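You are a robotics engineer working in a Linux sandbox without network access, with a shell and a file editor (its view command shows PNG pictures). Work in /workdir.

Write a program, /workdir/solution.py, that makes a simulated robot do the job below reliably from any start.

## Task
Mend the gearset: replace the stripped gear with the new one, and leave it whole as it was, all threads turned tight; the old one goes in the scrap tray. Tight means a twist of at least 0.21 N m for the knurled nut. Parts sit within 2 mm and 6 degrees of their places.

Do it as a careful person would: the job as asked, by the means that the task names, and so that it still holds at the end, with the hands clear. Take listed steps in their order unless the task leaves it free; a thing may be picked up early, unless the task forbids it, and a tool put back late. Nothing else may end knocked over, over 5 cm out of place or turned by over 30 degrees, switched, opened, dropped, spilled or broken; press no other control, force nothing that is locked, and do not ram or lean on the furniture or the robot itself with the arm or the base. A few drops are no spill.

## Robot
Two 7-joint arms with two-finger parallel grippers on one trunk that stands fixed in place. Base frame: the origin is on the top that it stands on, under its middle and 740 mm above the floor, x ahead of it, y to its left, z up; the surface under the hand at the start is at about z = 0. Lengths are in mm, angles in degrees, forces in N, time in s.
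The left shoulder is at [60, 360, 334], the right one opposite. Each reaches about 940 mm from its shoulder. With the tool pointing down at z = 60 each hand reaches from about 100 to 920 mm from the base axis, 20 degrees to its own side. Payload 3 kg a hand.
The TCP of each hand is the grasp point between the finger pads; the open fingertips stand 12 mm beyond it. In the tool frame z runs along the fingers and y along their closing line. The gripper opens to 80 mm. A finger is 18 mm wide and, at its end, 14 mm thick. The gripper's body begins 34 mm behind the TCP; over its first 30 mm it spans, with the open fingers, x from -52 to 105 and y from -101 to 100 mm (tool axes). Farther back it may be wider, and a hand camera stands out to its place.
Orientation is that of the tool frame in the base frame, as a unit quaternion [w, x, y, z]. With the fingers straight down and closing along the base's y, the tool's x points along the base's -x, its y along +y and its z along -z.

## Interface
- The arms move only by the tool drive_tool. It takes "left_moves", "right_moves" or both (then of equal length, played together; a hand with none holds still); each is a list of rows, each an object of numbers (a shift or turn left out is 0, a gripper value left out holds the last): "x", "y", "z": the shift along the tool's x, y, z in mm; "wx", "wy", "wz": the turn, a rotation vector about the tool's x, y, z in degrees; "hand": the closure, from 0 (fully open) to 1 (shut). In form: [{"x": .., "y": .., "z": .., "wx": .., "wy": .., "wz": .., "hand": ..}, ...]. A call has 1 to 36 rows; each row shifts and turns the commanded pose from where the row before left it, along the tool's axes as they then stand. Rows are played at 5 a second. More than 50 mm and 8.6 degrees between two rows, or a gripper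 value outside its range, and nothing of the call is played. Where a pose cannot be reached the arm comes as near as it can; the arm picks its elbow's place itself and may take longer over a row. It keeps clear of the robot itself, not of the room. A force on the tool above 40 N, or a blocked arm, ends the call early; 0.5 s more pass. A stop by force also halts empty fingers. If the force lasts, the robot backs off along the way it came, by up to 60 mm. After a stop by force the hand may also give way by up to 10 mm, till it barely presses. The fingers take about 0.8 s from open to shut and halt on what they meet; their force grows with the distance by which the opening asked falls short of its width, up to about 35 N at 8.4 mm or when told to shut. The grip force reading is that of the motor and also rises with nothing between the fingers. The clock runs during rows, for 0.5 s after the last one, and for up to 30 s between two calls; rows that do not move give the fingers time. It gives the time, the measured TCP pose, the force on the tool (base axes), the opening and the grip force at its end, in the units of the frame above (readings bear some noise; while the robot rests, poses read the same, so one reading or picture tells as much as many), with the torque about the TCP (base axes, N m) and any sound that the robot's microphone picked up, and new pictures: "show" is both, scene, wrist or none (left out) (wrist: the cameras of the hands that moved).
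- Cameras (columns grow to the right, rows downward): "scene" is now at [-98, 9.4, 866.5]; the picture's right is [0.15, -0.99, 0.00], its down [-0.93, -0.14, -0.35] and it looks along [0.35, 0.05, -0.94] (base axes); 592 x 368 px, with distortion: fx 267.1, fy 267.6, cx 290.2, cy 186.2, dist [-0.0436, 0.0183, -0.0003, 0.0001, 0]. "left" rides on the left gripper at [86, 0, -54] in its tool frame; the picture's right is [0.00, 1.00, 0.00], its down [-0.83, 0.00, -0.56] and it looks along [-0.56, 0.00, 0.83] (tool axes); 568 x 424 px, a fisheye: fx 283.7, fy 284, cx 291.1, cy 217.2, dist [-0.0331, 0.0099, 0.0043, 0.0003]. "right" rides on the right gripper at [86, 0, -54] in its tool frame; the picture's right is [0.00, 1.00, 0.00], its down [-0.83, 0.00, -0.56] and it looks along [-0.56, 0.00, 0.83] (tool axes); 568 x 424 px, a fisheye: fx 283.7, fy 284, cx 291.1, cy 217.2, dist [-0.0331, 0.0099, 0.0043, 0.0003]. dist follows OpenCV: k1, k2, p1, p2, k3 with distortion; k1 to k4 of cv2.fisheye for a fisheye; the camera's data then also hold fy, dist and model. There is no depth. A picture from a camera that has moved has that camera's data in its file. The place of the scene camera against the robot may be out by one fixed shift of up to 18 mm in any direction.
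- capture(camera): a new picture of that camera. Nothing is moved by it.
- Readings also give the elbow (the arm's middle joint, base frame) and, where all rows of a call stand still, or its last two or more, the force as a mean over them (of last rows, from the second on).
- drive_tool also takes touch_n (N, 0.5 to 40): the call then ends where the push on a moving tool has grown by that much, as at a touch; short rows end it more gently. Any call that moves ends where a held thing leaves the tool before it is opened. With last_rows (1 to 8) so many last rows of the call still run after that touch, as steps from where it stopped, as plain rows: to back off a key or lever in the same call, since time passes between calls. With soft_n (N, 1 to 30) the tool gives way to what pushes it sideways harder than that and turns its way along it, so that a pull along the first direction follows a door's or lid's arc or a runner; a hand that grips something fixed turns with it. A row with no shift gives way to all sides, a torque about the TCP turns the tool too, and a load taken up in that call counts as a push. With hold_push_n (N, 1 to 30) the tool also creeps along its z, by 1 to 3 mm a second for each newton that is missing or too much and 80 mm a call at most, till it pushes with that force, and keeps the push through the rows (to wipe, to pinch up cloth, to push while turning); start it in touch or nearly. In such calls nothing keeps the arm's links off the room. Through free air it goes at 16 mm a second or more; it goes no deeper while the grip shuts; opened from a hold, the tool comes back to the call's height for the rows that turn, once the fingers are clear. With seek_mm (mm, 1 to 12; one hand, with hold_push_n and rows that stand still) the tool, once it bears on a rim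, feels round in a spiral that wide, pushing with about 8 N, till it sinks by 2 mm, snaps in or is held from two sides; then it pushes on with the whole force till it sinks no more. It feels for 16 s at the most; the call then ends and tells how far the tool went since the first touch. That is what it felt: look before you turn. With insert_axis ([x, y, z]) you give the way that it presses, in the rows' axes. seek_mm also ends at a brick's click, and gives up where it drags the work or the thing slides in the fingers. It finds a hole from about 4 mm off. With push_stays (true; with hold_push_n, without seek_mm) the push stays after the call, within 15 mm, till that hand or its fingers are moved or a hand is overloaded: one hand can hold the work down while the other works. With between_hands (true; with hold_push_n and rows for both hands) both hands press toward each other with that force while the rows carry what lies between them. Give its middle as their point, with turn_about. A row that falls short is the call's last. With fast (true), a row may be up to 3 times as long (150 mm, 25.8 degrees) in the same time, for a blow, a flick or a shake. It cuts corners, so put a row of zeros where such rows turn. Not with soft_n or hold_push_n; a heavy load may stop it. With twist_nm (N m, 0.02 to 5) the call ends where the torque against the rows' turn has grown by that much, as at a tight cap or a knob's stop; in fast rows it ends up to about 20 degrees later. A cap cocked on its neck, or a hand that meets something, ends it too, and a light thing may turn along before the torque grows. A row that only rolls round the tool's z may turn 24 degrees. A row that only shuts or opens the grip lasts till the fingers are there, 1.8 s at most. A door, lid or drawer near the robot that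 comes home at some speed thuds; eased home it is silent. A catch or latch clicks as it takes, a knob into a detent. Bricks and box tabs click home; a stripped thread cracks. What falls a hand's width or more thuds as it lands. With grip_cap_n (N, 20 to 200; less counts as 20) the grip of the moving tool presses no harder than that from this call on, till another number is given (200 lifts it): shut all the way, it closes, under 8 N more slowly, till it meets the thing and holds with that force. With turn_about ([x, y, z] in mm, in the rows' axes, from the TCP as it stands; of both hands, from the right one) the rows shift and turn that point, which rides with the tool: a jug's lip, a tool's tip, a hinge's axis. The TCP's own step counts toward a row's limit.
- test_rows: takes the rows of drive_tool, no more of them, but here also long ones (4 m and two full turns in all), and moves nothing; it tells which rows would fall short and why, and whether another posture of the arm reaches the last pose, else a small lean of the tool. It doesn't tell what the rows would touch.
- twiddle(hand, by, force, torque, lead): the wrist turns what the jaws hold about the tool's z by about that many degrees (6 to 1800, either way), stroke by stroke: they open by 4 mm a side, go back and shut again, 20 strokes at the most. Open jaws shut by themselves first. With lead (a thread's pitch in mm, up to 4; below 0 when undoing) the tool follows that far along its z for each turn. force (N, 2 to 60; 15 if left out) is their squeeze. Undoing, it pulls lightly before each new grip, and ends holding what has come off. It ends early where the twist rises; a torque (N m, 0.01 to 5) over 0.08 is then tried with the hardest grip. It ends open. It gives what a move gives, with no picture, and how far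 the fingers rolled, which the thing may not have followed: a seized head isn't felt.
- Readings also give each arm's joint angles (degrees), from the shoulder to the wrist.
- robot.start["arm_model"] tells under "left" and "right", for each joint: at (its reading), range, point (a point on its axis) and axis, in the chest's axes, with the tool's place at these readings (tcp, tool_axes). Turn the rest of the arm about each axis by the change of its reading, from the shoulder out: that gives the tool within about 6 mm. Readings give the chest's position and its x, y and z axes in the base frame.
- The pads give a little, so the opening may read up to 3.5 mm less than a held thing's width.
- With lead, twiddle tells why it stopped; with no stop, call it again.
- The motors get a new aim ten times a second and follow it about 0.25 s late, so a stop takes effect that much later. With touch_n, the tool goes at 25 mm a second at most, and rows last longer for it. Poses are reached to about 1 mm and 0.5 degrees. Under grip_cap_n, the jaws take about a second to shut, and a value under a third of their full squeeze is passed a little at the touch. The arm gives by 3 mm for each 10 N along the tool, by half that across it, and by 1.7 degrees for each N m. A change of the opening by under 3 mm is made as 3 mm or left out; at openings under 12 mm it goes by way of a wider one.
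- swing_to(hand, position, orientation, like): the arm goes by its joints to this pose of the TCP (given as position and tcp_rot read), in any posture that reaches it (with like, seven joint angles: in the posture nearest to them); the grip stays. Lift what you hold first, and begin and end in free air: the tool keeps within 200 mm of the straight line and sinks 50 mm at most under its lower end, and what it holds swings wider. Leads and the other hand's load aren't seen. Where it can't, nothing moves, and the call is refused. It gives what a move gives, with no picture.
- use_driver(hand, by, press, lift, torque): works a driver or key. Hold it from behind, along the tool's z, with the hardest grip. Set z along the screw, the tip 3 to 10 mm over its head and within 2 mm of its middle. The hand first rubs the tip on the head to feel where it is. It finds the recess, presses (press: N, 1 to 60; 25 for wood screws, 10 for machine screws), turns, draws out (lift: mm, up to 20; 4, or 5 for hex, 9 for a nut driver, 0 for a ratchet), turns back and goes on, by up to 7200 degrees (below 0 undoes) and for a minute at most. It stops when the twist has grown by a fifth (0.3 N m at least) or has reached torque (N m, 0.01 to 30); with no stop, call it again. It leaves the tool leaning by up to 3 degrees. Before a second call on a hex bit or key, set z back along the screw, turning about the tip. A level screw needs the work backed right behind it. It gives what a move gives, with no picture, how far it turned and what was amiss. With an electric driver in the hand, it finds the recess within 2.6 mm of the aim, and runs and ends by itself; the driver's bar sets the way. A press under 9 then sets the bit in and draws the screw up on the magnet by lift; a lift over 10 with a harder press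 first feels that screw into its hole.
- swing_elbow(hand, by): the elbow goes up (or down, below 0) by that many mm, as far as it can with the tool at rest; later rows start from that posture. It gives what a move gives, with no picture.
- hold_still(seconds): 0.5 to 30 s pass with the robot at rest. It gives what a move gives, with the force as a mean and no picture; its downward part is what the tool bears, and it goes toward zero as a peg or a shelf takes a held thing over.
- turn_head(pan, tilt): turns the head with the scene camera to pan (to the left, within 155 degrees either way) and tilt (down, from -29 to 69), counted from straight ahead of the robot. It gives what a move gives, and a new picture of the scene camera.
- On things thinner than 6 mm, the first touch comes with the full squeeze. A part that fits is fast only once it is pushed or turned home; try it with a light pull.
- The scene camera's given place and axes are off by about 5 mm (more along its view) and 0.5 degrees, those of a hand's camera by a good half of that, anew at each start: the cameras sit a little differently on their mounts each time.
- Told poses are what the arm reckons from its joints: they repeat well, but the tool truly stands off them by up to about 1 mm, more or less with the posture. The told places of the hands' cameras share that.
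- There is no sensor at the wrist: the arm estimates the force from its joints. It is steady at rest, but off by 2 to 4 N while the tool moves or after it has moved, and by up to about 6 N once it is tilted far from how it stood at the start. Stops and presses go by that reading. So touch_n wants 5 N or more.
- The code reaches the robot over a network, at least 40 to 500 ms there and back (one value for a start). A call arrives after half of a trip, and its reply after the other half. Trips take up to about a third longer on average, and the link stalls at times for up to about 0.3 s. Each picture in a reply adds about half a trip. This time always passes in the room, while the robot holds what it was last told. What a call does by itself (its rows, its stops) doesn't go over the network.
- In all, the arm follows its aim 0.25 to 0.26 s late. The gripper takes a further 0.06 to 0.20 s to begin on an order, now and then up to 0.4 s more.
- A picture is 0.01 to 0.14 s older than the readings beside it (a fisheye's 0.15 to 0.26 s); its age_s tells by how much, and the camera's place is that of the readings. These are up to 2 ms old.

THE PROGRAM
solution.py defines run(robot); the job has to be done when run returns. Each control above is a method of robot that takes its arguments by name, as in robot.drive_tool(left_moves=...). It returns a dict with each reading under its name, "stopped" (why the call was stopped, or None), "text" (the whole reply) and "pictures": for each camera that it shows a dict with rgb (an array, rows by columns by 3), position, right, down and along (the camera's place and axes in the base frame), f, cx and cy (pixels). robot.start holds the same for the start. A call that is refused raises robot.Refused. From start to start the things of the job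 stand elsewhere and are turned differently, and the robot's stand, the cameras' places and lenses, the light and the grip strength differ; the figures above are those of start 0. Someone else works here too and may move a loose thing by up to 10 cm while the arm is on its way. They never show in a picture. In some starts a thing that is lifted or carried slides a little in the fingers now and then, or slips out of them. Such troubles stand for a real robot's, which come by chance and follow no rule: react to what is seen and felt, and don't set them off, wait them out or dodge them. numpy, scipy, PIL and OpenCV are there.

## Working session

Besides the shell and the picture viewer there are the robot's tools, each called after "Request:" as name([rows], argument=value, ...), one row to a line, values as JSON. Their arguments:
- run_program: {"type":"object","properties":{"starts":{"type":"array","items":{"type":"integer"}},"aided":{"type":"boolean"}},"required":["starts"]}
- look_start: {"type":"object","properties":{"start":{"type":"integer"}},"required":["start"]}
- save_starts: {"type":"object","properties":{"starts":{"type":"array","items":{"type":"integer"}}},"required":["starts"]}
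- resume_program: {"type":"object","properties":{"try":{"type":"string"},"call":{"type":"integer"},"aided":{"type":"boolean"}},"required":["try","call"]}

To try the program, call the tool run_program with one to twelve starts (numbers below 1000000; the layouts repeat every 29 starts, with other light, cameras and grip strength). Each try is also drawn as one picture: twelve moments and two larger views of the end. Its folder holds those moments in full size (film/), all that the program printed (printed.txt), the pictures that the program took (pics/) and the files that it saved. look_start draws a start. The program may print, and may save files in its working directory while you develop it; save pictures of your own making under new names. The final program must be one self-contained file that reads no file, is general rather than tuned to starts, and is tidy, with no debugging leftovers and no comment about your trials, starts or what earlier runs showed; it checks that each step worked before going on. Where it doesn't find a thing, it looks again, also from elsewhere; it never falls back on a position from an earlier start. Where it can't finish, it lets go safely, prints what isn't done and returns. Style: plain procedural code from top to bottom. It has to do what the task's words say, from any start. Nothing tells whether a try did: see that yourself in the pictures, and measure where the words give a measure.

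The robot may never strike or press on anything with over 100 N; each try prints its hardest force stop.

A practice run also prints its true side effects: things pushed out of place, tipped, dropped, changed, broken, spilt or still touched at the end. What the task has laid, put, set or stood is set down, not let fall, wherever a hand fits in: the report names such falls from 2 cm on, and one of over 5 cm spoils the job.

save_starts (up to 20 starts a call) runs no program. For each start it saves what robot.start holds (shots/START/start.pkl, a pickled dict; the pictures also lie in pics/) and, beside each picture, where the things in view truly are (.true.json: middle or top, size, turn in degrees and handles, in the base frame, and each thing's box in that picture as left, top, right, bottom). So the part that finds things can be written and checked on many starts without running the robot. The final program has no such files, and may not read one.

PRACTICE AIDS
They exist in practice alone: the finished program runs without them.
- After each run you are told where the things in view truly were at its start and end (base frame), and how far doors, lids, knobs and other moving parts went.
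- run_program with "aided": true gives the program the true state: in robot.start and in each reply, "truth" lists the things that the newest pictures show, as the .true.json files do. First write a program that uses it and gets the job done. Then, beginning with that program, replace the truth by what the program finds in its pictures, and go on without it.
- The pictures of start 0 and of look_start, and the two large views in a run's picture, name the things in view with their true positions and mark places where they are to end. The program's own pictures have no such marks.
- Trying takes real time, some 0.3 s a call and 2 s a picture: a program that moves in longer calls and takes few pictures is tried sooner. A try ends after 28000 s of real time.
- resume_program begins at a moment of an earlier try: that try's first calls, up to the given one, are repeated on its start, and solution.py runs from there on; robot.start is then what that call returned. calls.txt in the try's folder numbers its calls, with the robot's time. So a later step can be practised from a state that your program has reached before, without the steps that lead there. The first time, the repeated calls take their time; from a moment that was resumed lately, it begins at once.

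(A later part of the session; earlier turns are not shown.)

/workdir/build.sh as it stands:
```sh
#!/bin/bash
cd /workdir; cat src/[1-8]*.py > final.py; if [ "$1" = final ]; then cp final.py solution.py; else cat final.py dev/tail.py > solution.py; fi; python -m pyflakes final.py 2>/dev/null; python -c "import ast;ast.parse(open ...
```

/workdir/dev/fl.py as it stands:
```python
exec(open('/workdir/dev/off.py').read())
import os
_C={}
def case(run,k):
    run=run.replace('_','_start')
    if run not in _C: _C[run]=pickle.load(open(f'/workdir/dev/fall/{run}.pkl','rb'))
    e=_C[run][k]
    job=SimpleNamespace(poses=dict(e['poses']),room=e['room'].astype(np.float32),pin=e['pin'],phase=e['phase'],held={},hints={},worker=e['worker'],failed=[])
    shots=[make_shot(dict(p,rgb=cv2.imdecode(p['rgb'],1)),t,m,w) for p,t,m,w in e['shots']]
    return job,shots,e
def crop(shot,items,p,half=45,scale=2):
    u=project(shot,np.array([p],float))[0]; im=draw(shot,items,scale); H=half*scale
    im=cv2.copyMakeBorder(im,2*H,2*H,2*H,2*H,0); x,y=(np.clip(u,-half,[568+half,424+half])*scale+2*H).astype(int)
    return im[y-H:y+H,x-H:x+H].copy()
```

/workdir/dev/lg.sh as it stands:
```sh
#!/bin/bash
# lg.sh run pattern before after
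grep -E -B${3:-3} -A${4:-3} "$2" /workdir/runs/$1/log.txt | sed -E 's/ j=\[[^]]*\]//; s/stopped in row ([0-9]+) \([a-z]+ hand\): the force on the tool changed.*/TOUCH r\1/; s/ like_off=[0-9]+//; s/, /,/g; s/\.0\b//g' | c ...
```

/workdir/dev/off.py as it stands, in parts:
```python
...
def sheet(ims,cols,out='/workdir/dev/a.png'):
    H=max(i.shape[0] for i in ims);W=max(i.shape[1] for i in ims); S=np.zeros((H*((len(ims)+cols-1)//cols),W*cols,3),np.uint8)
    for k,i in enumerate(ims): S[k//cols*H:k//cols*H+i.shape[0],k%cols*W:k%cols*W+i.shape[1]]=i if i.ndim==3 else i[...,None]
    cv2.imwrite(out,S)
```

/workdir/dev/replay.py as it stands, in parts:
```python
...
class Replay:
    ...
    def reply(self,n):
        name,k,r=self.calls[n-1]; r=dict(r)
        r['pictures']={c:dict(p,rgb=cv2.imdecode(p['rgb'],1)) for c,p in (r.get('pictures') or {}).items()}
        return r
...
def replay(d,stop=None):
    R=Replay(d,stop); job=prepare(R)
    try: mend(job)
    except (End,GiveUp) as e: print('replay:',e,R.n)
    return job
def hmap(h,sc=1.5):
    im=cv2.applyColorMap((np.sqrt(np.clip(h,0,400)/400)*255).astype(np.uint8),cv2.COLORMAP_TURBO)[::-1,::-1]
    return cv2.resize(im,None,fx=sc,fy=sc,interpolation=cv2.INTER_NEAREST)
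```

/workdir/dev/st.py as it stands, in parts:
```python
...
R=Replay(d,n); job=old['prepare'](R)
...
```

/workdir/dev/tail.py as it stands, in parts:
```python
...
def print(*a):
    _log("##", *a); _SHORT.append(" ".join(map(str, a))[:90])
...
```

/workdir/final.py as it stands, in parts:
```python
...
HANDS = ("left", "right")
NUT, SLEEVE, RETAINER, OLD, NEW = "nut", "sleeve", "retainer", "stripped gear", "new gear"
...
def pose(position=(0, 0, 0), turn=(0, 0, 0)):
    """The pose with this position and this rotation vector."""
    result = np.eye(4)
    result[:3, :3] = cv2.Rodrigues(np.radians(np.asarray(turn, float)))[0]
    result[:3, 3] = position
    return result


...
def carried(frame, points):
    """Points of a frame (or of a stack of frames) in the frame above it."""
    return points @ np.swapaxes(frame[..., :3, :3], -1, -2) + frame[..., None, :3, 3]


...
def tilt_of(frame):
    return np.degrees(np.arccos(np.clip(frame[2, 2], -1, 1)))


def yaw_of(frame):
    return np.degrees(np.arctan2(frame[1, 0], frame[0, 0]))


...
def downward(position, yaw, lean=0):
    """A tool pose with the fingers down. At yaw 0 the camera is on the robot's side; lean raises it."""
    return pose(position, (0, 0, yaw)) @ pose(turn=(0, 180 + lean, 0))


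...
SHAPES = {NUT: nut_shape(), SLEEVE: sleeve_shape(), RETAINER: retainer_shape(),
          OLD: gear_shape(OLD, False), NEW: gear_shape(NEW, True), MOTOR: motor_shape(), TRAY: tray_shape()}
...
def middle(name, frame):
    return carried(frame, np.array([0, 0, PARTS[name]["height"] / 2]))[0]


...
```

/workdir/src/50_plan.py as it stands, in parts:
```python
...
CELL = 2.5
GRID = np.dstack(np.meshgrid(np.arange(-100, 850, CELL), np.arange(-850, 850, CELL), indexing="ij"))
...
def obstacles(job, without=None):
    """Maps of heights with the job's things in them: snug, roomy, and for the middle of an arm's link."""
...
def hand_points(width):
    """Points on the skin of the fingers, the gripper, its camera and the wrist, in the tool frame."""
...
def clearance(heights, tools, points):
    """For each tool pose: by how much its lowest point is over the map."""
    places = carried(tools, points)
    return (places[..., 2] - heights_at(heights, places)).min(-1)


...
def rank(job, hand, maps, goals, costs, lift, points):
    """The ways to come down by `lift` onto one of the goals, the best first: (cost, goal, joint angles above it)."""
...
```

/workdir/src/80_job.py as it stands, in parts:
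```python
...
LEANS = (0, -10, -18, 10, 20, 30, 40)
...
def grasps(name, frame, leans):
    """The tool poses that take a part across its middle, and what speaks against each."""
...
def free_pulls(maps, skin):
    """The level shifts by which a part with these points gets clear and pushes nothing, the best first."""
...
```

```bash
cd /workdir && ls dev | head -80; ls -la runs/025_start72; cat dev/st.py; tail -5 runs/025_start72/printed.txt; cat dev/tail.py
```

```text
a.png
b.png
bd.sh
cal.pkl
crop.py
drops.py
e1.py
e2.py
e20.py
e3.py
e4.py
e5.py
e6.py
e7.py
e8.py
e9.py
ed.py
fall
fl.py
held_new.pkl
holdsa.pkl
holdsb.pkl
j113.pkl
job_016_start1.pkl
job_016_start10.pkl
job_016_start12.pkl
job_016_start13.pkl
job_016_start6.pkl
job_016_start9.pkl
job_021_start10.pkl
job_021_start11.pkl
job_021_start2.pkl
job_021_start4.pkl
job_021_start5.pkl
job_021_start6.pkl
jobs
lay.py
lg.sh
lib.py
m1.py
m2.py
maps
moved.py
off.py
pr.py
rd.py
replay.py
sheet.py
sheet0.png
sheet1.png
sheet2.png
sheet3.png
slides.py
src016
src_v17
src_v22
st.py
summ.py
t1.py
t10.py
t11.py
t12.py
t13.py
t14.py
t15.py
t16.py
t2.py
t20.py
t21.py
t22.py
t23.py
t24.py
t25.py
t26.py
t27.py
t3.py
t4.py
t5.py
t6.py
t7.py
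total 1560
drwxr-xr-x   3 agent agent    4096 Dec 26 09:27 .
drwxr-xr-x 134 agent agent    4096 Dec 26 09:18 ..
-rw-r--r--   1 agent agent    5491 Jan  1  1970 calls.txt
drwxr-xr-x   2 agent agent    4096 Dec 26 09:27 film
-rw-r--r--   1 agent agent 1475693 Jan  1  1970 film.png
-rw-r--r--   1 agent agent     520 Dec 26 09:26 printed.txt
-rw-r--r--   1 agent agent   91805 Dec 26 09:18 solution.py
# state of a recorded run at a call, under the code that made it: python dev/st.py RUN CALL -> dev/states/RUN_CALL.pkl
exec(open('/workdir/dev/replay.py').read())
import os
d,n=sys.argv[1],int(sys.argv[2]); os.makedirs('/workdir/dev/states',exist_ok=True)
src=open(f'/workdir/runs/{d}/solution.py').read(); old={}; exec(src.split('# ======== development only')[0],old)
if '_SALT' in src:
    old.update(_log=lambda *a:None,_SHORT=[],_r=lambda *a:0); exec('_SALT'+src.split('\n_SALT',1)[1],old)
R=Replay(d,n); job=old['prepare'](R)
try: old['mend'](job)
except End as e: print(d,e,R.n)
pickle.dump({k:v for k,v in vars(job).items() if k not in('robot','steps')},open(f'/workdir/dev/states/{d}_{n}.pkl','wb'))
[340.  60. 220.] [ 138.  -46. -101.  148.  116.   42.   85.] every row is in reach
[340. 140. 220.] [ 156.  -48. -107.  137.  125.   40.   81.] every row is in reach
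[340.  60. 330.] [134. -91. -90. 161.   1. -25. -92.] every row is in reach
free swing it found no way there; nothing moved
free swing ok [18.1, 8.3, 21.4, 152.0, 126.8, 75.2, 104.3]


# ======== development only: log and record
import pickle as _pk, time as _time, traceback as _tb, builtins as _bi
_LOG = open("log.txt", "w"); _REC = []; _T = {}; _SHORT = []
_NAMES = {"knurled nut": NUT, "spacer sleeve": SLEEVE, "retainer plate": RETAINER, "stripped gear": OLD, "new gear": NEW, "scrap tray": TRAY}
def _log(*a): _bi.print(*a, file=_LOG); _LOG.flush()
def print(*a):
    _log("##", *a); _SHORT.append(" ".join(map(str, a))[:90])
def _r(v, n=1): return np.round(np.asarray(v, float), n).tolist()
class _Robot:
    def __init__(self, robot): self._r = robot; self.start = robot.start; self.Refused = robot.Refused; self.n = 0
    def __getattr__(self, name):
        def call(**k):
            self.n += 1
            try: r = getattr(self._r, name)(**k)
            except self._r.Refused as e:
                _REC.append((name, k, e.args)); _log(f"{self.n} {name} REFUSED {e}"[:300]); raise
            _REC.append((name, k, {a: ({c: dict(p, rgb=cv2.imencode('.png', p['rgb'])[1]) for c, p in b.items()} if a == 'pictures' else b) for a, b in r.items()}))
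            for t in r.get("truth") or []:
                if t["name"] in _NAMES: _T[_NAMES[t["name"]]] = (t["centre"], t["yaw"], t["tilt"])
            held = ""
            if "job" in _T:
                for hh, (nm, fr) in _T["job"].held.items():
                    if nm in _T and hh + "_position" in r and any(_NAMES.get(t["name"]) == nm for t in r.get("truth") or []):
                        tl = tool_of(SimpleNamespace(now=r), hh); held += f" in={_r(carried(inverse(tl), np.array(_T[nm][0]))[0], 0)}/{_T[nm][2]}"
            h = k.get("hand") or ("left" if "left_moves" in k else "right")
            if name == "test_rows":
                if "fall short" in r["text"]: _log(f"{self.n} test_rows", r["text"][:300].replace("\n", " "))
            elif h + "_position" in r:
                extra = {a: b for a, b in k.items() if a not in ("hand", "left_moves", "right_moves", "position", "orientation", "like")}
                off = f" like_off={np.abs(np.subtract(k['like'], r[h + '_joint angles'])).max():.0f}" if "like" in k else ""
                _log(f"{self.n} {name[:5]} {h[0]} t={r['time_s']:.0f} p={r[h + '_position']} w={r[h + '_gripper_width']} F={_r(r[h + '_contact_force'], 0)} j={[int(j) for j in r[h + '_joint angles']]}{off}{held} {extra or ''} {(r['stopped'] or '')[:160]}")
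            return r
        return call
def _wrap(name, show):
    f = globals()[name]
    def g(*a, **k):
        out = f(*a, **k); _log("   >", name, show(out, *a)); return out
    globals()[name] = g
def _nm(body): return next((n for n, s in SHAPES.items() if s is body), "set")
def _ps(T): return None if T is None else f"{_r(T[:3, 3])} yaw {yaw_of(T):.1f} tilt {tilt_of(T):.1f}"
_wrap("best_fit", lambda o, body, *a: f"{_nm(body)} m={o[0]:.2f} {_ps(o[1])} true {_T.get(_nm(body))}")
_wrap("register", lambda o, job, shot, *a: f"{_ps(job.poses[MOTOR])} m={match_of(gearset_shape(job), [shot], job.poses[MOTOR], *a):.2f}")
_wrap("calibrate", lambda o, job, h: f"{h} {_r((inverse(MOUNT) @ job.mounts[h])[:3, 3])} {_r(turn_of(inverse(MOUNT) @ job.mounts[h]), 2)} {_ps(job.poses[MOTOR])}")
_wrap("measure_hold", lambda o, job, h, shot: f"{job.held[h][0]} m={match_of(SHAPES[job.held[h][0]], [shot], shot.tool @ job.held[h][1]):.2f} {_r(job.held[h][1][:3, 3])} axis {_r(np.degrees(job.held[h][1][:2, 2]))} world {_ps(shot.tool @ job.held[h][1])} true {_T.get(job.held[h][0])}")
_wrap("tooth_phase", lambda o, *a: round(o, 1))
_wrap("rank", lambda o, job, h, maps, goals, *a: f"{h} {len(goals)}->{len(o)} " + (f"cost {o[0][0]:.0f} at {_r(o[0][1][:3, 3], 0)} j={_r(o[0][2], 0)}" if o else ""))
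_wrap("prepare", lambda o, *a: _T.__setitem__("job", o))
_wrap("inspect", lambda o, job, name, spot: f"{name} at {_r(spot, 0)} {o} {_ps(job.poses.get(name))} true {_T.get(name)}")
_run = run
def run(robot):
    t0 = _time.process_time()
    try: _run(_Robot(robot))
    except Exception:
        _log(_tb.format_exc()); _SHORT.append("CRASH " + _tb.format_exc()[-300:])
    _pk.dump(dict(start=robot.start, calls=_REC), open("rec.pkl", "wb"))
    _bi.print(" | ".join(_SHORT)[-700:], f"cpu {_time.process_time() - t0:.0f}")
```

```bash
cd /workdir && cat runs/025_start72/printed.txt; cat dev/replay.py; cat dev/t27.py; dev/lg.sh runs/024_start72 "cannot meet\|REFUSED" 6 2 170 | head -50
```

```text
[ 150.8   13.2 -107.3  150.2   -9.2   29.6   82.5] [ 47.2 -20.4 -47.  112.   -0.2  99.9   0.4]
[340.  60. 280.] [133. -96. -99. 160.  -4. -24. -97.] every row is in reach
[340.  60. 220.] [ 138.  -46. -101.  148.  116.   42.   85.] every row is in reach
[340. 140. 220.] [ 156.  -48. -107.  137.  125.   40.   81.] every row is in reach
[340.  60. 330.] [134. -91. -90. 161.   1. -25. -92.] every row is in reach
free swing it found no way there; nothing moved
free swing ok [18.1, 8.3, 21.4, 152.0, 126.8, 75.2, 104.3]
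exec(open('/workdir/dev/off.py').read())
class End(Exception): pass
class Replay:
    class Refused(Exception): pass
    def __init__(self,d,stop=None):
        rec=pickle.load(open(f'/workdir/runs/{d}/rec.pkl','rb')); self.start=rec['start']; self.calls=rec['calls']; self.n=0; self.stop=stop
    def reply(self,n):
        name,k,r=self.calls[n-1]; r=dict(r)
        r['pictures']={c:dict(p,rgb=cv2.imdecode(p['rgb'],1)) for c,p in (r.get('pictures') or {}).items()}
        return r
    def __getattr__(self,name):
        def call(**k):
            if self.n>=len(self.calls) or self.n==self.stop: raise End('end')
            nm,kk,r=self.calls[self.n]; self.n+=1
            if nm!=name: raise End(f'diverged at {self.n}: {nm} vs {name}')
            if isinstance(r,tuple): raise self.Refused(*r)
            return self.reply(self.n)
        return call
def replay(d,stop=None):
    R=Replay(d,stop); job=prepare(R)
    try: mend(job)
    except (End,GiveUp) as e: print('replay:',e,R.n)
    return job
def hmap(h,sc=1.5):
    im=cv2.applyColorMap((np.sqrt(np.clip(h,0,400)/400)*255).astype(np.uint8),cv2.COLORMAP_TURBO)[::-1,::-1]
    return cv2.resize(im,None,fx=sc,fy=sc,interpolation=cv2.INTER_NEAREST)
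exec(open('/workdir/dev/replay.py').read())
old={}; exec(open('/workdir/runs/023_start113/solution.py').read().split('# ======== development only')[0],old)
fr=pose((3,4,0),(5,8,33))@turned_over(RETAINER)
a=np.array(old['grasps'](RETAINER,fr,LEANS)[0]); b=np.array(grasps(RETAINER,fr,LEANS)[0]); print(len(a),len(b),np.abs(a[:,None]-b).max((2,3)).min(1).max())
R=Replay('023_start113',243); job=old['prepare'](R)
try: old['mend'](job)
except End as e: print(e,R.n)
pickle.dump({k:v for k,v in vars(job).items() if k not in('robot','steps')},open('/workdir/dev/j113.pkl','wb'))
g,c=grasps(SLEEVE,job.poses[SLEEVE],LEANS)
for h in HANDS:
    w=rank(job,h,obstacles(job,SLEEVE),g,c,60,hand_points(38.4)); print(h,len(w),[(round(x[0]),round(yaw_of(x[1])),round(180-tilt_of(x[1]))) for x in w[:30:3]])grep: /workdir/runs/runs/024_start72/log.txt: No such file or directory
```

```bash
cd /workdir && cat dev/off.py; cat dev/lg.sh; ./build.sh; time python dev/st.py 024_start72 242; grep -n "REFUSED\|##" runs/024_start72/log.txt | cut -c1-200 | head -40
```

```text
import pickle,glob,sys,json,time
for f in sorted(glob.glob('/workdir/src/[1-8]*.py')): exec(compile(open(f).read(),f,'exec'))
np.set_printoptions(suppress=True,precision=2,linewidth=160)
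def tool_pq(p,q):
    T=np.eye(4); T[:3,:3]=Rotation.from_quat([*q[1:],q[0]]).as_matrix(); T[:3,3]=p; return T
def cam_of(pic):
    T=np.eye(4); R=np.stack([pic['right'],pic['down'],pic['along']],1); u,_,v=np.linalg.svd(R); T[:3,:3]=u@v; T[:3,3]=pic['position']; return T
def old_shot(s,mount=MOUNT,w=80):
    sh=make_shot(s['pic'],tool_pq(*s['pose']),mount,w); sh.hand=s['h']; return sh
def draw(shot,items,scale=2,others=(),box=None):
    im=cv2.resize((255*(shot.lens['rgb']/255.)**.7).astype(np.uint8)[:,:,::-1],None,fx=scale,fy=scale,interpolation=cv2.INTER_CUBIC)
    for k,(body,T) in enumerate(items):
        e=edges_in_sight(shot,body,T,others)
        for u in project(shot,carried(T,e[:,:3])): cv2.circle(im,(int(((u[0]+.5)*scale-.5)*16),int(((u[1]+.5)*scale-.5)*16)),12,[(0,255,0),(255,0,255),(255,255,0)][k%3],-1,cv2.LINE_AA,4)
    if box: im=im[int(box[1]*scale):int(box[3]*scale),int(box[0]*scale):int(box[2]*scale)]
    return im
def sheet(ims,cols,out='/workdir/dev/a.png'):
    H=max(i.shape[0] for i in ims);W=max(i.shape[1] for i in ims); S=np.zeros((H*((len(ims)+cols-1)//cols),W*cols,3),np.uint8)
    for k,i in enumerate(ims): S[k//cols*H:k//cols*H+i.shape[0],k%cols*W:k%cols*W+i.shape[1]]=i if i.ndim==3 else i[...,None]
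    cv2.imwrite(out,S)
#!/bin/bash
# lg.sh run pattern before after
grep -E -B${3:-3} -A${4:-3} "$2" /workdir/runs/$1/log.txt | sed -E 's/ j=\[[^]]*\]//; s/stopped in row ([0-9]+) \([a-z]+ hand\): the force on the tool changed.*/TOUCH r\1/; s/ like_off=[0-9]+//; s/, /,/g; s/\.0\b//g' | cut -c1-${5:-200}
1946 final.py
Setback: the retainer slipped from the fingers
024_start72 end 242
196:## DROP retainer [258.0, 10.0, 158.0]
199:## Setback: the retainer slipped from the fingers
360:245 swing_to REFUSED it found no way there; nothing moved
362:247 swing_to REFUSED it found no way there; nothing moved
363:248 swing_to REFUSED it found no way there; nothing moved
365:250 swing_to REFUSED it found no way there; nothing moved
366:251 swing_to REFUSED it found no way there; nothing moved
367:252 swing_to REFUSED it found no way there; nothing moved
369:254 swing_to REFUSED it found no way there; nothing moved
370:255 swing_to REFUSED it found no way there; nothing moved
371:256 swing_to REFUSED it found no way there; nothing moved
373:258 swing_to REFUSED it found no way there; nothing moved
374:259 swing_to REFUSED it found no way there; nothing moved
375:260 swing_to REFUSED it found no way there; nothing moved
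376:## Stopped, as the hands cannot meet to turn the retainer over. Not done: put on the retainer, put on the sleeve, put on the nut
real	1m28.001s
user	1m27.500s
sys	0m1.077s
```

```bash
cd /workdir && grep -n "^_SALT" runs/024_start72/solution.py; for s in 73 67 75 84; do echo == $s; grep -n "##" runs/024_start$s/log.txt | cut -c1-160 | uniq -f1 -c | head -20; done
```

```text
1991:_SALT, _DROPS = 31, 3
== 73
      1 160:## DROP nut [280.0, 202.0, 151.0]
      1 163:## Setback: the nut slipped from the fingers
      1 253:## DROP sleeve [297.0, 188.0, 150.0]
      1 256:## Setback: the sleeve slipped from the fingers
      1 335:## DROP retainer [360.0, 290.0, 124.0]
      1 338:## Setback: the retainer slipped from the fingers
     20 472:## Setback: no hand gets at the sleeve
      1 1138:## Stopped, as the sleeve could not be brought to its place. Not done: put on the sleeve, put on the nut
== 67
      1 172:## DROP sleeve [261.0, -29.0, 153.0]
      1 175:## Setback: the sleeve slipped from the fingers
      1 221:## DROP retainer [246.0, -13.0, 159.0]
      1 224:## Setback: the retainer slipped from the fingers
      1 283:## DROP retainer [406.0, 116.0, 112.0]
      1 286:## Setback: the retainer slipped from the fingers
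     20 466:## Setback: no hand gets at the sleeve
      1 1574:## Stopped, as the sleeve could not be brought to its place. Not done: put on the sleeve, put on the nut
== 75
      1 227:## DROP stripped gear [157.0, 26.0, 150.0]
      1 230:## Setback: the stripped gear slipped from the fingers
     11 425:## Setback: no hand gets at the stripped gear
      1 997:## Setback: the stripped gear is not where it was
      7 1033:## Setback: no hand gets at the stripped gear
      1 1494:## Stopped, as the stripped gear could not be brought to its place. Not done: scrap the stripped gear, put on the new gear, put on the retainer, put on the
== 84
      1 151:## DROP nut [237.0, -124.0, 150.0]
      1 154:## Setback: the nut slipped from the fingers
      1 822:## Stopped, as the nut was not found. Not done: take off the nut, take off the sleeve, take off the retainer, scrap the stripped gear, put on the new gear, 
```

```bash
cd /workdir && sed -n 466,474p runs/024_start73/log.txt | cut -c1-170; (python dev/st.py 024_start73 300 &  python dev/st.py 024_start67 290; wait); sed -n 460,468p runs/024_start67/log.txt | cut -c1-170
```

```text
293 drive r t=775 p=[244.4, 59.7, 158.0] w=45.2 F=[2.0, -1.0, 0.0] j=[65, 2, 0, 145, 0, 31, 36] {'show': 'wrist'} 
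   > register [244.5, 59.8, 0.0] yaw 0.1 tilt 0.0 m=0.67
   > best_fit retainer m=0.61 [244.4, 59.8, 80.0] yaw -0.1 tilt 0.4 true ([236.0, 60.0, 87.0], -90.0, 0)
   > best_fit retainer m=0.61 [244.4, 59.8, 79.9] yaw -0.1 tilt 0.5 true ([236.0, 60.0, 87.0], -90.0, 0)
   > rank left 196->0 
   > rank right 196->0 
## Setback: no hand gets at the sleeve
   > rank left 108->123 cost 42 at [310.0, 143.0, 112.0] j=[40.0, -2.0, 0.0, 159.0, 4.0, 39.0, 7.0]
   > rank right 108->189 cost 4 at [282.0, 141.0, 111.0] j=[66.0, 20.0, -0.0, 128.0, -0.0, 32.0, 66.0]
Setback: the nut slipped from the fingers
Setback: the sleeve slipped from the fingers
Setback: the retainer slipped from the fingers
Setback: no hand gets at the sleeve
024_start73 end 300
Setback: the sleeve slipped from the fingers
Setback: the retainer slipped from the fingers
Setback: the retainer slipped from the fingers
024_start67 end 290
293 drive l t=656 p=[244.7, -40.3, 158.1] w=44.8 F=[2.0, 1.0, -0.0] j=[60, 0, 4, 148, 0, 31, -9] {'show': 'wrist'} 
   > register [244.9, -40.4, -0.0] yaw 0.1 tilt 0.1 m=0.66
   > best_fit retainer m=0.59 [244.9, -40.2, 80.1] yaw 0.1 tilt 0.6 true ([236.0, -40.0, 87.0], -90.0, 0)
   > best_fit retainer m=0.59 [244.9, -40.2, 80.0] yaw 0.1 tilt 0.6 true ([236.0, -40.0, 87.0], -90.0, 0)
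   > rank left 224->0 
   > rank right 224->0 
## Setback: no hand gets at the sleeve
   > rank left 108->249 cost 2 at [328.0, 4.0, 115.0] j=[53.0, 7.0, 0.0, 148.0, -0.0, 25.0, -67.0]
   > rank right 108->217 cost 36 at [335.0, -37.0, 111.0] j=[50.0, 6.0, -0.0, 152.0, -0.0, 23.0, -100.0]
```

```bash
cd /workdir && cat > dev/t28.py <<'E'
exec(open('/workdir/dev/replay.py').read())
def load(n):
    job=SimpleNamespace(**pickle.load(open(f'/workdir/dev/states/{n}.pkl','rb'))); return job
for n in ('024_start73_300','024_start67_290'):
    job=load(n); print(n, {k:np.round(v[:3,3]) for k,v in job.poses.items()}, job.hints)
    name=SLEEVE
    if name not in job.poses:
        print('lost'); continue
    g,c=grasps(name,job.poses[name],LEANS); maps=obstacles(job,name)
    print(tilt_of(job.poses[name]), job.poses[name][:3,2], len(g),(clearance(maps.snug,np.array(g),hand_points(38.4))>0).sum())
    for h in HANDS:
        w=rank(job,h,maps,g,c,60,hand_points(38.4)); print(h,len(w),[(round(x[0]),round(yaw_of(x[1])),round(180-tilt_of(x[1]))) for x in w[:30:3]])
E
python dev/t28.py; grep -n "inspect sleeve" runs/024_start73/log.txt | head -3 | cut -c1-200;  grep -n "inspect sleeve" runs/024_start67/log.txt | head -3 | cut -c1-200
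```

```text
024_start73_300 {'motor': array([244.,  60.,   0.]), 'tray': array([210., 239.,  -4.]), 'nut': array([288., 217.,   0.]), 'stripped gear': array([210., 239.,   4.]), 'new gear': array([208.,  60.,  65.]), 'retainer': array([244.,  60.,  80.])} {}
lost
024_start67_290 {'motor': array([245., -40.,  -0.]), 'tray': array([318., 188.,  -4.]), 'nut': array([400., 130.,   0.]), 'sleeve': array([313., -23.,   7.]), 'stripped gear': array([325., 186.,   4.]), 'new gear': array([209., -40.,  65.]), 'retainer': array([245., -41.,  80.])} {}
89.23672550737028 [ 0.81 -0.59  0.01] 476 0
left 0 []
right 0 []
282:   > inspect sleeve at [333.0, 271.0, 0.0] False None true ([314.0, 149.0, 10.0], -78.0, 90)
315:   > inspect sleeve at [320.0, 150.0, 9.0] True [305.6, 147.0, 10.1] yaw 102.1 tilt 90.3 true ([314.0, 149.0, 10.0], -78.0, 90)
504:   > inspect sleeve at [306.0, 147.0, 0.0] True [305.9, 146.9, 9.8] yaw 102.0 tilt 88.9 true ([314.0, 149.0, 10.0], -78.0, 90)
205:   > inspect sleeve at [329.0, 32.0, 0.0] True [313.1, -22.7, 6.6] yaw 54.1 tilt 89.2 true ([318.0, -25.0, 10.0], -127.0, 90)
499:   > inspect sleeve at [313.0, -23.0, 0.0] True [311.7, -20.3, 10.3] yaw 53.9 tilt 88.9 true ([318.0, -25.0, 10.0], -127.0, 90)
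533:   > inspect sleeve at [312.0, -20.0, 0.0] True [311.7, -20.3, 10.1] yaw 53.8 tilt 87.9 true ([318.0, -25.0, 10.0], -127.0, 90)
```

```bash
cd /workdir && cat > dev/t28.py <<'E'
exec(open('/workdir/dev/replay.py').read())
def load(n):
    job=SimpleNamespace(**pickle.load(open(f'/workdir/dev/states/{n}.pkl','rb'))); return job
ims=[]
for n,p,yaw in (('024_start73_300',(305.9,146.9,10.2),102),('024_start67_290',(311.7,-20.3,10.2),53.9)):
    job=load(n); name=SLEEVE
    job.poses[name]=pose(p,(0,0,yaw))@pose(turn=(90,0,0))
    print(middle(name,job.poses[name]))
    g,c=grasps(name,job.poses[name],LEANS); maps=obstacles(job,name)
    cl=clearance(maps.snug,np.array(g),hand_points(38.4))
    print(tilt_of(job.poses[name]), job.poses[name][:3,2], len(g),(cl>0).sum(),np.sort(cl)[-5:])
    for h in HANDS:
        w=rank(job,h,maps,g,c,60,hand_points(38.4)); print(h,len(w),[(round(x[0]),round(yaw_of(x[1])),round(180-tilt_of(x[1]))) for x in w[:30:3]])
    m=obstacles(job).snug; i,j=np.round((np.array(p[:2])-GRID[0,0])/CELL).astype(int)
    ims.append(hmap(m[i-80:i+80,j-80:j+80],3))
    print(m[i-20:i+40:2,j].round())
sheet(ims,2)
E
python dev/t28.py
```

```text
[313.53 148.52  10.2 ]
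90.0 [0.98 0.21 0.  ] 476 0 [-17.55 -17.17 -17.17 -16.79 -14.29]
left 0 []
right 0 []
[  0.   0.   0.   0.   0.   0.   0.   0.   0.   0.  21.  21.  20.  20.   0.  40.  50.  50.  60.  70.  80.  90. 100. 100. 110. 120. 130. 140. 140. 150.]
[318.  -24.9  10.2]
90.0 [ 0.81 -0.59  0.  ] 476 0 [-32.78 -30.76 -30.28 -29.11 -26.61]
left 0 []
right 0 []
[ 83.  79.  79.  79.  79.  79.  54.  54.  54.   0.  21.  20.  18.  14.  10.   0.   0.   0.   0.   0.   0.  20.  30.  40.  50.  60.  80.  80.  90. 100.]
```

View /workdir/dev/a.png

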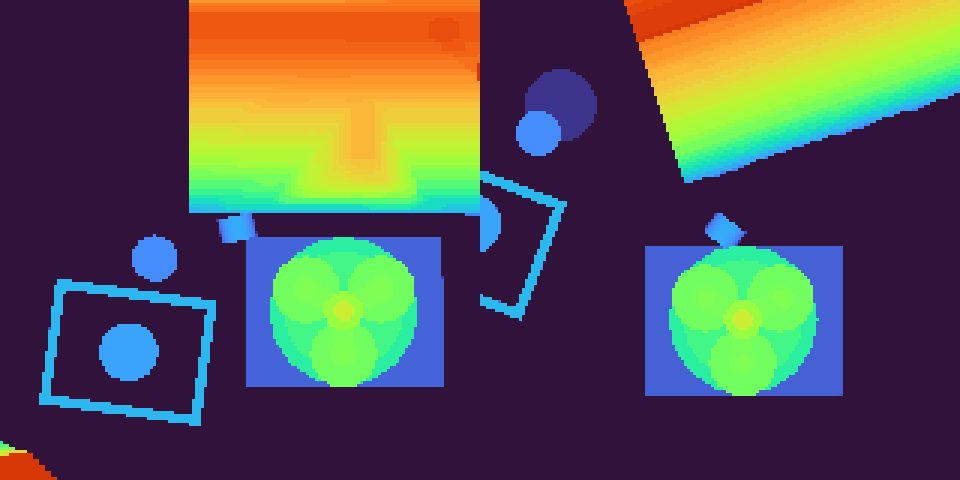

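```bash
cd /workdir && cat > dev/t28.py <<'E'
exec(open('/workdir/dev/replay.py').read())
def load(n):
    job=SimpleNamespace(**pickle.load(open(f'/workdir/dev/states/{n}.pkl','rb'))); return job
for n,p,yaw in (('024_start73_300',(305.9,146.9,10.2),102),('024_start67_290',(311.7,-20.3,10.2),53.9)):
    job=load(n); name=SLEEVE
    job.poses[name]=pose(p,(0,0,yaw))@pose(turn=(90,0,0))
    maps, points, frame = obstacles(job, name), hand_points(0), job.poses[name]
    skin = carried(frame, SHAPES[name].edges[:, :3])
    top = np.array([*middle(name, frame)[:2], skin[:, 2].max()])
    opts=[(yaw,lean,roll) for yaw in range(0, 360, 10) for lean in (-30,)+LEANS+(50,60) for roll in (0,-12,12,-24,24,-32,32)]
    goals = np.array([pose(top)@downward((0,0,0), yaw, lean)@pose(turn=(roll,0,0))@pose((0,0,-11)) for yaw,lean,roll in opts])
    cl=clearance(maps.snug,goals,points)
    o=np.argsort(-cl)[:8]; print(n,[(opts[k],round(cl[k])) for k in o])
    pulls=free_pulls(maps,skin); print(len(pulls),pulls[:6].round())
    for pull in pulls:
        clear = np.min([clearance(maps.snug, pose(step) @ goals, points) for step in np.linspace(0, pull, 8)], 0) > 0
        if clear.any(): print(pull.round(),clear.sum(),[len(rank(job,h,maps,goals[clear],np.zeros(clear.sum()),60,points)) for h in HANDS])
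E
python dev/t28.py; grep -n "inspect\|##" runs/024_start75/log.txt | cut -c1-200 | head -14;  grep -n "inspect\|##" runs/024_start84/log.txt | cut -c1-200 | head -24
```

```text
024_start73_300 [((10, -10, 24), 6), ((10, -10, 12), 4), ((10, -10, 32), 2), ((0, -18, 32), 0), ((10, -18, 32), 0), ((20, -18, 32), 0), ((200, 20, -32), -1), ((100, 40, 24), -1)]
12 [[-36.  27.   0.]
 [-20.   3.   0.]
 [-42.  17.   0.]
 [-18.   8.   0.]
 [-27.  36.   0.]
 [-16.  12.   0.]]
[-20.   3.   0.] 1 [2, 2]
[-18.   8.   0.] 1 [2, 2]
[-16.  12.   0.] 1 [2, 2]
[-12.  16.   0.] 1 [2, 2]
[-8. 18.  0.] 2 [3, 4]
[-3. 20.  0.] 5 [5, 11]
[ 3. 20.  0.] 3 [3, 6]
024_start67_290 [((350, 0, 12), 6), ((350, 0, 24), 5), ((20, 10, -24), 4), ((0, 0, 24), 3), ((0, 0, 32), 3), ((350, 10, 0), 3), ((10, 10, 32), 2), ((0, 10, 12), 1)]
24 [[  9.  69.   0.]
 [ 27. -65.   0.]
 [  6.  45.   0.]
 [  9. -69.   0.]
 [ 27. -36.   0.]
 [ 27.  65.   0.]]
[ 9. 69.  0.] 1 [3, 3]
[ 27. -65.   0.] 1 [3, 3]
[ 6. 45.  0.] 1 [3, 3]
[  9. -69.   0.] 2 [6, 6]
[ 17. -42.   0.] 1 [3, 3]
[  6. -45.   0.] 2 [6, 6]
[ 3. 20.  0.] 2 [6, 6]
[  8. -18.   0.] 1 [3, 3]
227:## DROP stripped gear [157.0, 26.0, 150.0]
230:## Setback: the stripped gear slipped from the fingers
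260:   > inspect stripped gear at [133.0, 105.0, 0.0] False None true ([-27.0, 78.0, 7.0], 134.0, 180)
310:   > inspect stripped gear at [244.0, 84.0, 0.0] False None true ([-27.0, 78.0, 7.0], 134.0, 180)
341:   > inspect stripped gear at [195.0, 10.0, 60.0] False None true ([-27.0, 78.0, 7.0], 134.0, 180)
367:   > inspect stripped gear at [259.0, 138.0, 6.0] False None true ([-27.0, 78.0, 7.0], 134.0, 180)
392:   > inspect stripped gear at [264.0, 144.0, 0.0] False None true ([-27.0, 78.0, 7.0], 134.0, 180)
422:   > inspect stripped gear at [-36.0, 80.0, 0.0] True [-25.5, 77.1, -4.5] yaw 0.7 tilt 3.3 true ([-27.0, 78.0, 7.0], 134.0, 180)
425:## Setback: no hand gets at the stripped gear
455:   > inspect stripped gear at [-26.0, 77.0, 0.0] True [-25.3, 78.9, -6.8] yaw -88.5 tilt 11.4 true ([-27.0, 78.0, 7.0], 134.0, 180)
458:## Setback: no hand gets at the stripped gear
484:   > inspect stripped gear at [-25.0, 79.0, 0.0] True [-26.7, 77.5, -7.0] yaw 1.0 tilt 5.3 true ([-27.0, 78.0, 7.0], 134.0, 180)
487:## Setback: no hand gets at the stripped gear
512:   > inspect stripped gear at [-27.0, 78.0, 0.0] True [-23.8, 80.8, -5.2] yaw -57.8 tilt 21.8 true ([-27.0, 78.0, 7.0], 134.0, 180)
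151:## DROP nut [237.0, -124.0, 150.0]
154:## Setback: the nut slipped from the fingers
192:   > inspect nut at [197.0, -47.0, 0.0] False None true ([33.0, -75.0, 17.0], -125.0, 90)
233:   > inspect nut at [289.0, -72.0, -5.0] False None true ([33.0, -75.0, 17.0], -125.0, 90)
285:   > inspect nut at [28.0, -72.0, 0.0] False None true ([33.0, -75.0, 17.0], -125.0, 90)
324:   > inspect nut at [210.0, -108.0, 64.0] False None true ([33.0, -75.0, 17.0], -125.0, 90)
362:   > inspect nut at [244.0, -139.0, 60.0] False None true ([33.0, -75.0, 17.0], -125.0, 90)
400:   > inspect nut at [287.0, -76.0, 21.0] False None true ([33.0, -75.0, 17.0], -125.0, 90)
439:   > inspect nut at [292.0, -204.0, 0.0] False None true ([33.0, -75.0, 17.0], -125.0, 90)
475:   > inspect nut at [240.0, 600.0, 0.0] False None true ([33.0, -75.0, 17.0], -125.0, 90)
509:   > inspect nut at [346.0, 631.0, 9.0] False None true ([33.0, -75.0, 17.0], -125.0, 90)
545:   > inspect nut at [776.0, 460.0, 0.0] False None true ([33.0, -75.0, 17.0], -125.0, 90)
598:   > inspect nut at [32.0, -76.0, 0.0] False None true ([33.0, -75.0, 17.0], -125.0, 90)
637:   > inspect nut at [244.0, -139.0, 60.0] False None true ([33.0, -75.0, 17.0], -125.0, 90)
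677:   > inspect nut at [288.0, -77.0, 15.0] False None true ([33.0, -75.0, 17.0], -125.0, 90)
716:   > inspect nut at [288.0, -204.0, 0.0] False None true ([33.0, -75.0, 17.0], -125.0, 90)
752:   > inspect nut at [240.0, 592.0, 0.0] False None true ([33.0, -75.0, 17.0], -125.0, 90)
786:   > inspect nut at [244.0, 636.0, 0.0] False None true ([33.0, -75.0, 17.0], -125.0, 90)
821:   > inspect nut at [349.0, 634.0, -3.0] False None true ([33.0, -75.0, 17.0], -125.0, 90)
822:## Stopped, as the nut was not found. Not done: take off the nut, take off the sleeve, take off the retainer, scrap the stripped gear, put on the new gear, put on the retainer, put on the sleeve, 
```

```bash
cd /workdir && sed -n 258,286p runs/024_start84/log.txt | cut -c1-150; sed -n 394,424p runs/024_start75/log.txt | cut -c1-150 | grep -v best_fit; cat dev/t14.py | head -30
```

```text
   > rank right 108->8 cost 126 at [59.0, -75.0, 165.0] j=[44.0, -27.0, 36.0, 169.0, 56.0, 58.0, 35.0]
180 drive l t=491 p=[110.7, -25.1, 213.1] w=79.8 F=[-0.0, 1.0, -1.0] j=[118, -20, -38, 155, -18, 42, -53]  
181 swing l t=494 p=[187.1, 42.7, 162.0] w=79.8 F=[-0.0, -2.0, 0.0] j=[69, -2, -8, 148, 16, 61, 19] like_off=0  
182 swing l t=497 p=[57.6, -86.9, 112.5] w=79.8 F=[1.0, -1.0, -1.0] j=[78, 15, 4, 134, 28, 53, 31] like_off=2  
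184 drive l t=499 p=[57.6, -86.9, 112.5] w=79.8 F=[1.0, -1.0, -1.0] j=[78, 15, 4, 134, 28, 53, 31] {'show': 'wrist'} 
   > best_fit nut m=0.08 [116.5, 25.7, -1.8] yaw -0.1 tilt 10.7 true ([33.0, -75.0, 17.0], -125.0, 90)
   > best_fit nut m=0.09 [116.5, 25.7, -1.8] yaw 0.4 tilt 11.3 true ([33.0, -75.0, 17.0], -125.0, 90)
   > best_fit nut m=0.10 [33.3, -76.9, 6.7] yaw -122.5 tilt 28.0 true ([33.0, -75.0, 17.0], -125.0, 90)
   > best_fit nut m=0.14 [34.5, -77.0, 8.4] yaw -124.8 tilt 29.8 true ([33.0, -75.0, 17.0], -125.0, 90)
   > best_fit nut m=0.13 [37.9, -78.6, 9.1] yaw -122.4 tilt 46.0 true ([33.0, -75.0, 17.0], -125.0, 90)
   > best_fit nut m=0.17 [38.1, -78.8, 9.6] yaw -124.7 tilt 47.9 true ([33.0, -75.0, 17.0], -125.0, 90)
   > best_fit nut m=0.22 [38.0, -79.9, 13.3] yaw -136.8 tilt 66.2 true ([33.0, -75.0, 17.0], -125.0, 90)
   > best_fit nut m=0.34 [37.9, -79.9, 13.1] yaw -137.2 tilt 66.3 true ([33.0, -75.0, 17.0], -125.0, 90)
   > best_fit nut m=0.17 [40.5, -79.4, 16.5] yaw -126.0 tilt 88.2 true ([33.0, -75.0, 17.0], -125.0, 90)
   > best_fit nut m=0.39 [40.4, -79.5, 16.2] yaw -126.1 tilt 87.9 true ([33.0, -75.0, 17.0], -125.0, 90)
   > best_fit nut m=0.15 [41.2, -79.1, 17.4] yaw -124.3 tilt 95.1 true ([33.0, -75.0, 17.0], -125.0, 90)
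   > best_fit nut m=0.42 [41.1, -79.3, 17.1] yaw -124.4 tilt 94.9 true ([33.0, -75.0, 17.0], -125.0, 90)
   > best_fit nut m=0.12 [28.1, -71.4, 22.0] yaw 61.2 tilt 134.1 true ([33.0, -75.0, 17.0], -125.0, 90)
   > best_fit nut m=0.16 [28.2, -71.2, 22.3] yaw 60.3 tilt 133.4 true ([33.0, -75.0, 17.0], -125.0, 90)
   > best_fit nut m=0.08 [29.9, -76.6, 16.8] yaw -119.8 tilt 152.6 true ([33.0, -75.0, 17.0], -125.0, 90)
   > best_fit nut m=0.09 [29.9, -76.6, 16.7] yaw -119.8 tilt 152.5 true ([33.0, -75.0, 17.0], -125.0, 90)
   > best_fit nut m=0.07 [27.2, -74.7, 15.7] yaw -0.2 tilt 175.2 true ([33.0, -75.0, 17.0], -125.0, 90)
   > best_fit nut m=0.09 [27.1, -74.4, 15.9] yaw -0.2 tilt 175.1 true ([33.0, -75.0, 17.0], -125.0, 90)
   > best_fit nut m=0.08 [52.0, -9.0, 17.3] yaw 1.1 tilt 14.5 true ([33.0, -75.0, 17.0], -125.0, 90)
   > best_fit nut m=0.11 [52.0, -8.9, 17.6] yaw 0.9 tilt 14.6 true ([33.0, -75.0, 17.0], -125.0, 90)
   > best_fit nut m=0.09 [-57.8, -153.9, 39.1] yaw -1.1 tilt 153.3 true ([33.0, -75.0, 17.0], -125.0, 90)
   > best_fit nut m=0.15 [-57.8, -154.3, 39.1] yaw -4.3 tilt 150.3 true ([33.0, -75.0, 17.0], -125.0, 90)
   > inspect nut at [28.0, -72.0, 0.0] False None true ([33.0, -75.0, 17.0], -125.0, 90)
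   > rank left 108->279 cost 2 at [186.0, -93.0, 178.0] j=[74.0, 1.0, 0.0, 143.0, -0.0, 36.0, 44.0]
   > rank right 108->0 
263 drive l t=601 p=[480.2, 379.5, 447.2] w=80.0 F=[1.0, -0.0, -1.0] j=[50, -18, -51, 111, 1, 100, -1]  
264 swing r t=606 p=[494.3, -280.3, 417.4] w=79.8 F=[3.0, 0.0, 0.0] j=[108, -16, -98, 102, 8, 110, 9] like_off=4  
265 swing r t=607 p=[494.5, -359.7, 307.2] w=79.8 F=[4.0, -2.0, 2.0] j=[111, -19, -111, 111, 0, 100, 0] like_off=1  
266 swing l t=611 p=[12.4, 253.7, 413.1] w=80.0 F=[-1.0, -1.0, 2.0] j=[93, -89, 7, 160, 7, 108, 66] like_off=4  
267 swing l t=612 p=[-117.4, 204.0, 323.0] w=80.0 F=[-0.0, 0.0, 0.0] j=[104, -70, 29, 166, 27, 83, 81] like_off=2  
268 swing l t=614 p=[-117.9, 124.2, 213.0] w=80.0 F=[-0.0, 0.0, 2.0] j=[96, -42, 37, 170, 32, 50, 74] like_off=1  
270 drive l t=615 p=[-118.0, 123.9, 213.2] w=80.0 F=[-0.0, 0.0, 2.0] j=[96, -42, 37, 170, 32, 50, 74] {'show': 'wrist'} 
   > rank left 108->1 cost 193 at [-118.0, 124.0, 213.0] j=[97.0, -42.0, 36.0, 170.0, 31.0, 50.0, 75.0]
   > rank right 108->0 
271 drive l t=617 p=[-118.0, 123.9, 213.2] w=80.0 F=[-0.0, 0.0, 2.0] j=[96, -42, 37, 170, 32, 50, 74]  
272 swing l t=618 p=[-118.0, 123.9, 213.2] w=80.0 F=[-0.0, 0.0, 2.0] j=[96, -42, 37, 170, 32, 50, 74] like_off=1  
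274 drive l t=618 p=[-118.0, 123.9, 213.2] w=80.0 F=[-0.0, 0.0, 2.0] j=[96, -42, 37, 170, 32, 50, 74] {'show': 'wrist'} 
   > inspect stripped gear at [-36.0, 80.0, 0.0] True [-25.5, 77.1, -4.5] yaw 0.7 tilt 3.3 true ([-27.0, 78.0, 7.0], 134.0, 180)
   > rank left 336->0 
   > rank right 336->0 
exec(open('/workdir/dev/fl.py').read())
part=int(sys.argv[1]); only=sys.argv[2:]; n=0
for f in sorted(os.listdir('dev/fall')):
    run=f[:-4].replace('start','')
    for k in range(len(pickle.load(open('dev/fall/'+f,'rb')))):
        if only and f'{run}#{k}' not in only: continue
        n+=1
        if n%2!=part: continue
        job,shots,e=case(run,k); t=e['true']; name=e['name']; t0=time.time()
        if t is None: continue
        m,fr=sight_fallen(job,name,shots,e['centre'],130)
        far=np.linalg.norm(np.subtract(t[0],e['centre'])[:2])
        err=np.linalg.norm(middle(name,fr)-t[0]) if fr is not None else 999
        ok=err<(12 if name==RETAINER else 5) and abs(slant_of(fr)-min(t[2],180-t[2]))<8 and (name not in SIDED or abs(tilt_of(fr)-t[2])<10)
        print('OK' if ok else 'FALSE' if far>100 else 'BAD',f"{m:.2f} {run}#{k} {name[:3]} tilt={fr is not None and round(tilt_of(fr))}/{t[2]} z={fr is not None and round(middle(name,fr)[2])}/{t[0][2]} err={err:.0f} far={far:.0f} {time.time()-t0:.0f}s"); sys.stdout.flush()
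    _C.clear()
```

```bash
cd /workdir && (python dev/st.py 024_start84 160 &  python dev/st.py 024_start75 262; wait); cat > dev/t29.py <<'E'
exec(open('/workdir/dev/replay.py').read())
def load(n):
    job=SimpleNamespace(**pickle.load(open(f'/workdir/dev/states/{n}.pkl','rb'))); return job
ims=[]
for n,run,calls,p in (('024_start84_160','024_start84',(179,184),(33,-75)),('024_start75_262','024_start75',(270,),(-27,78))):
    job=load(n); R=Replay(run)
    m=obstacles(job).snug; i,j=np.round((np.array(p[:2])-GRID[0,0])/CELL).astype(int)
    print(m[i,j]); m=m.copy(); m[i-1:i+2,j-1:j+2]=400
    ims.append(hmap(m[:160,240:440],2.6))
    for c in calls:
        r=R.reply(c); h=list(r['pictures'])[0]; ims.append(r['pictures'][h]['rgb'][:,:,::-1])
sheet(ims,3)
E
python dev/t29.py
```

```text
Setback: the nut slipped from the fingers
024_start84 end 160
Setback: the stripped gear slipped from the fingers
024_start75 end 262
0.0
0.0
```

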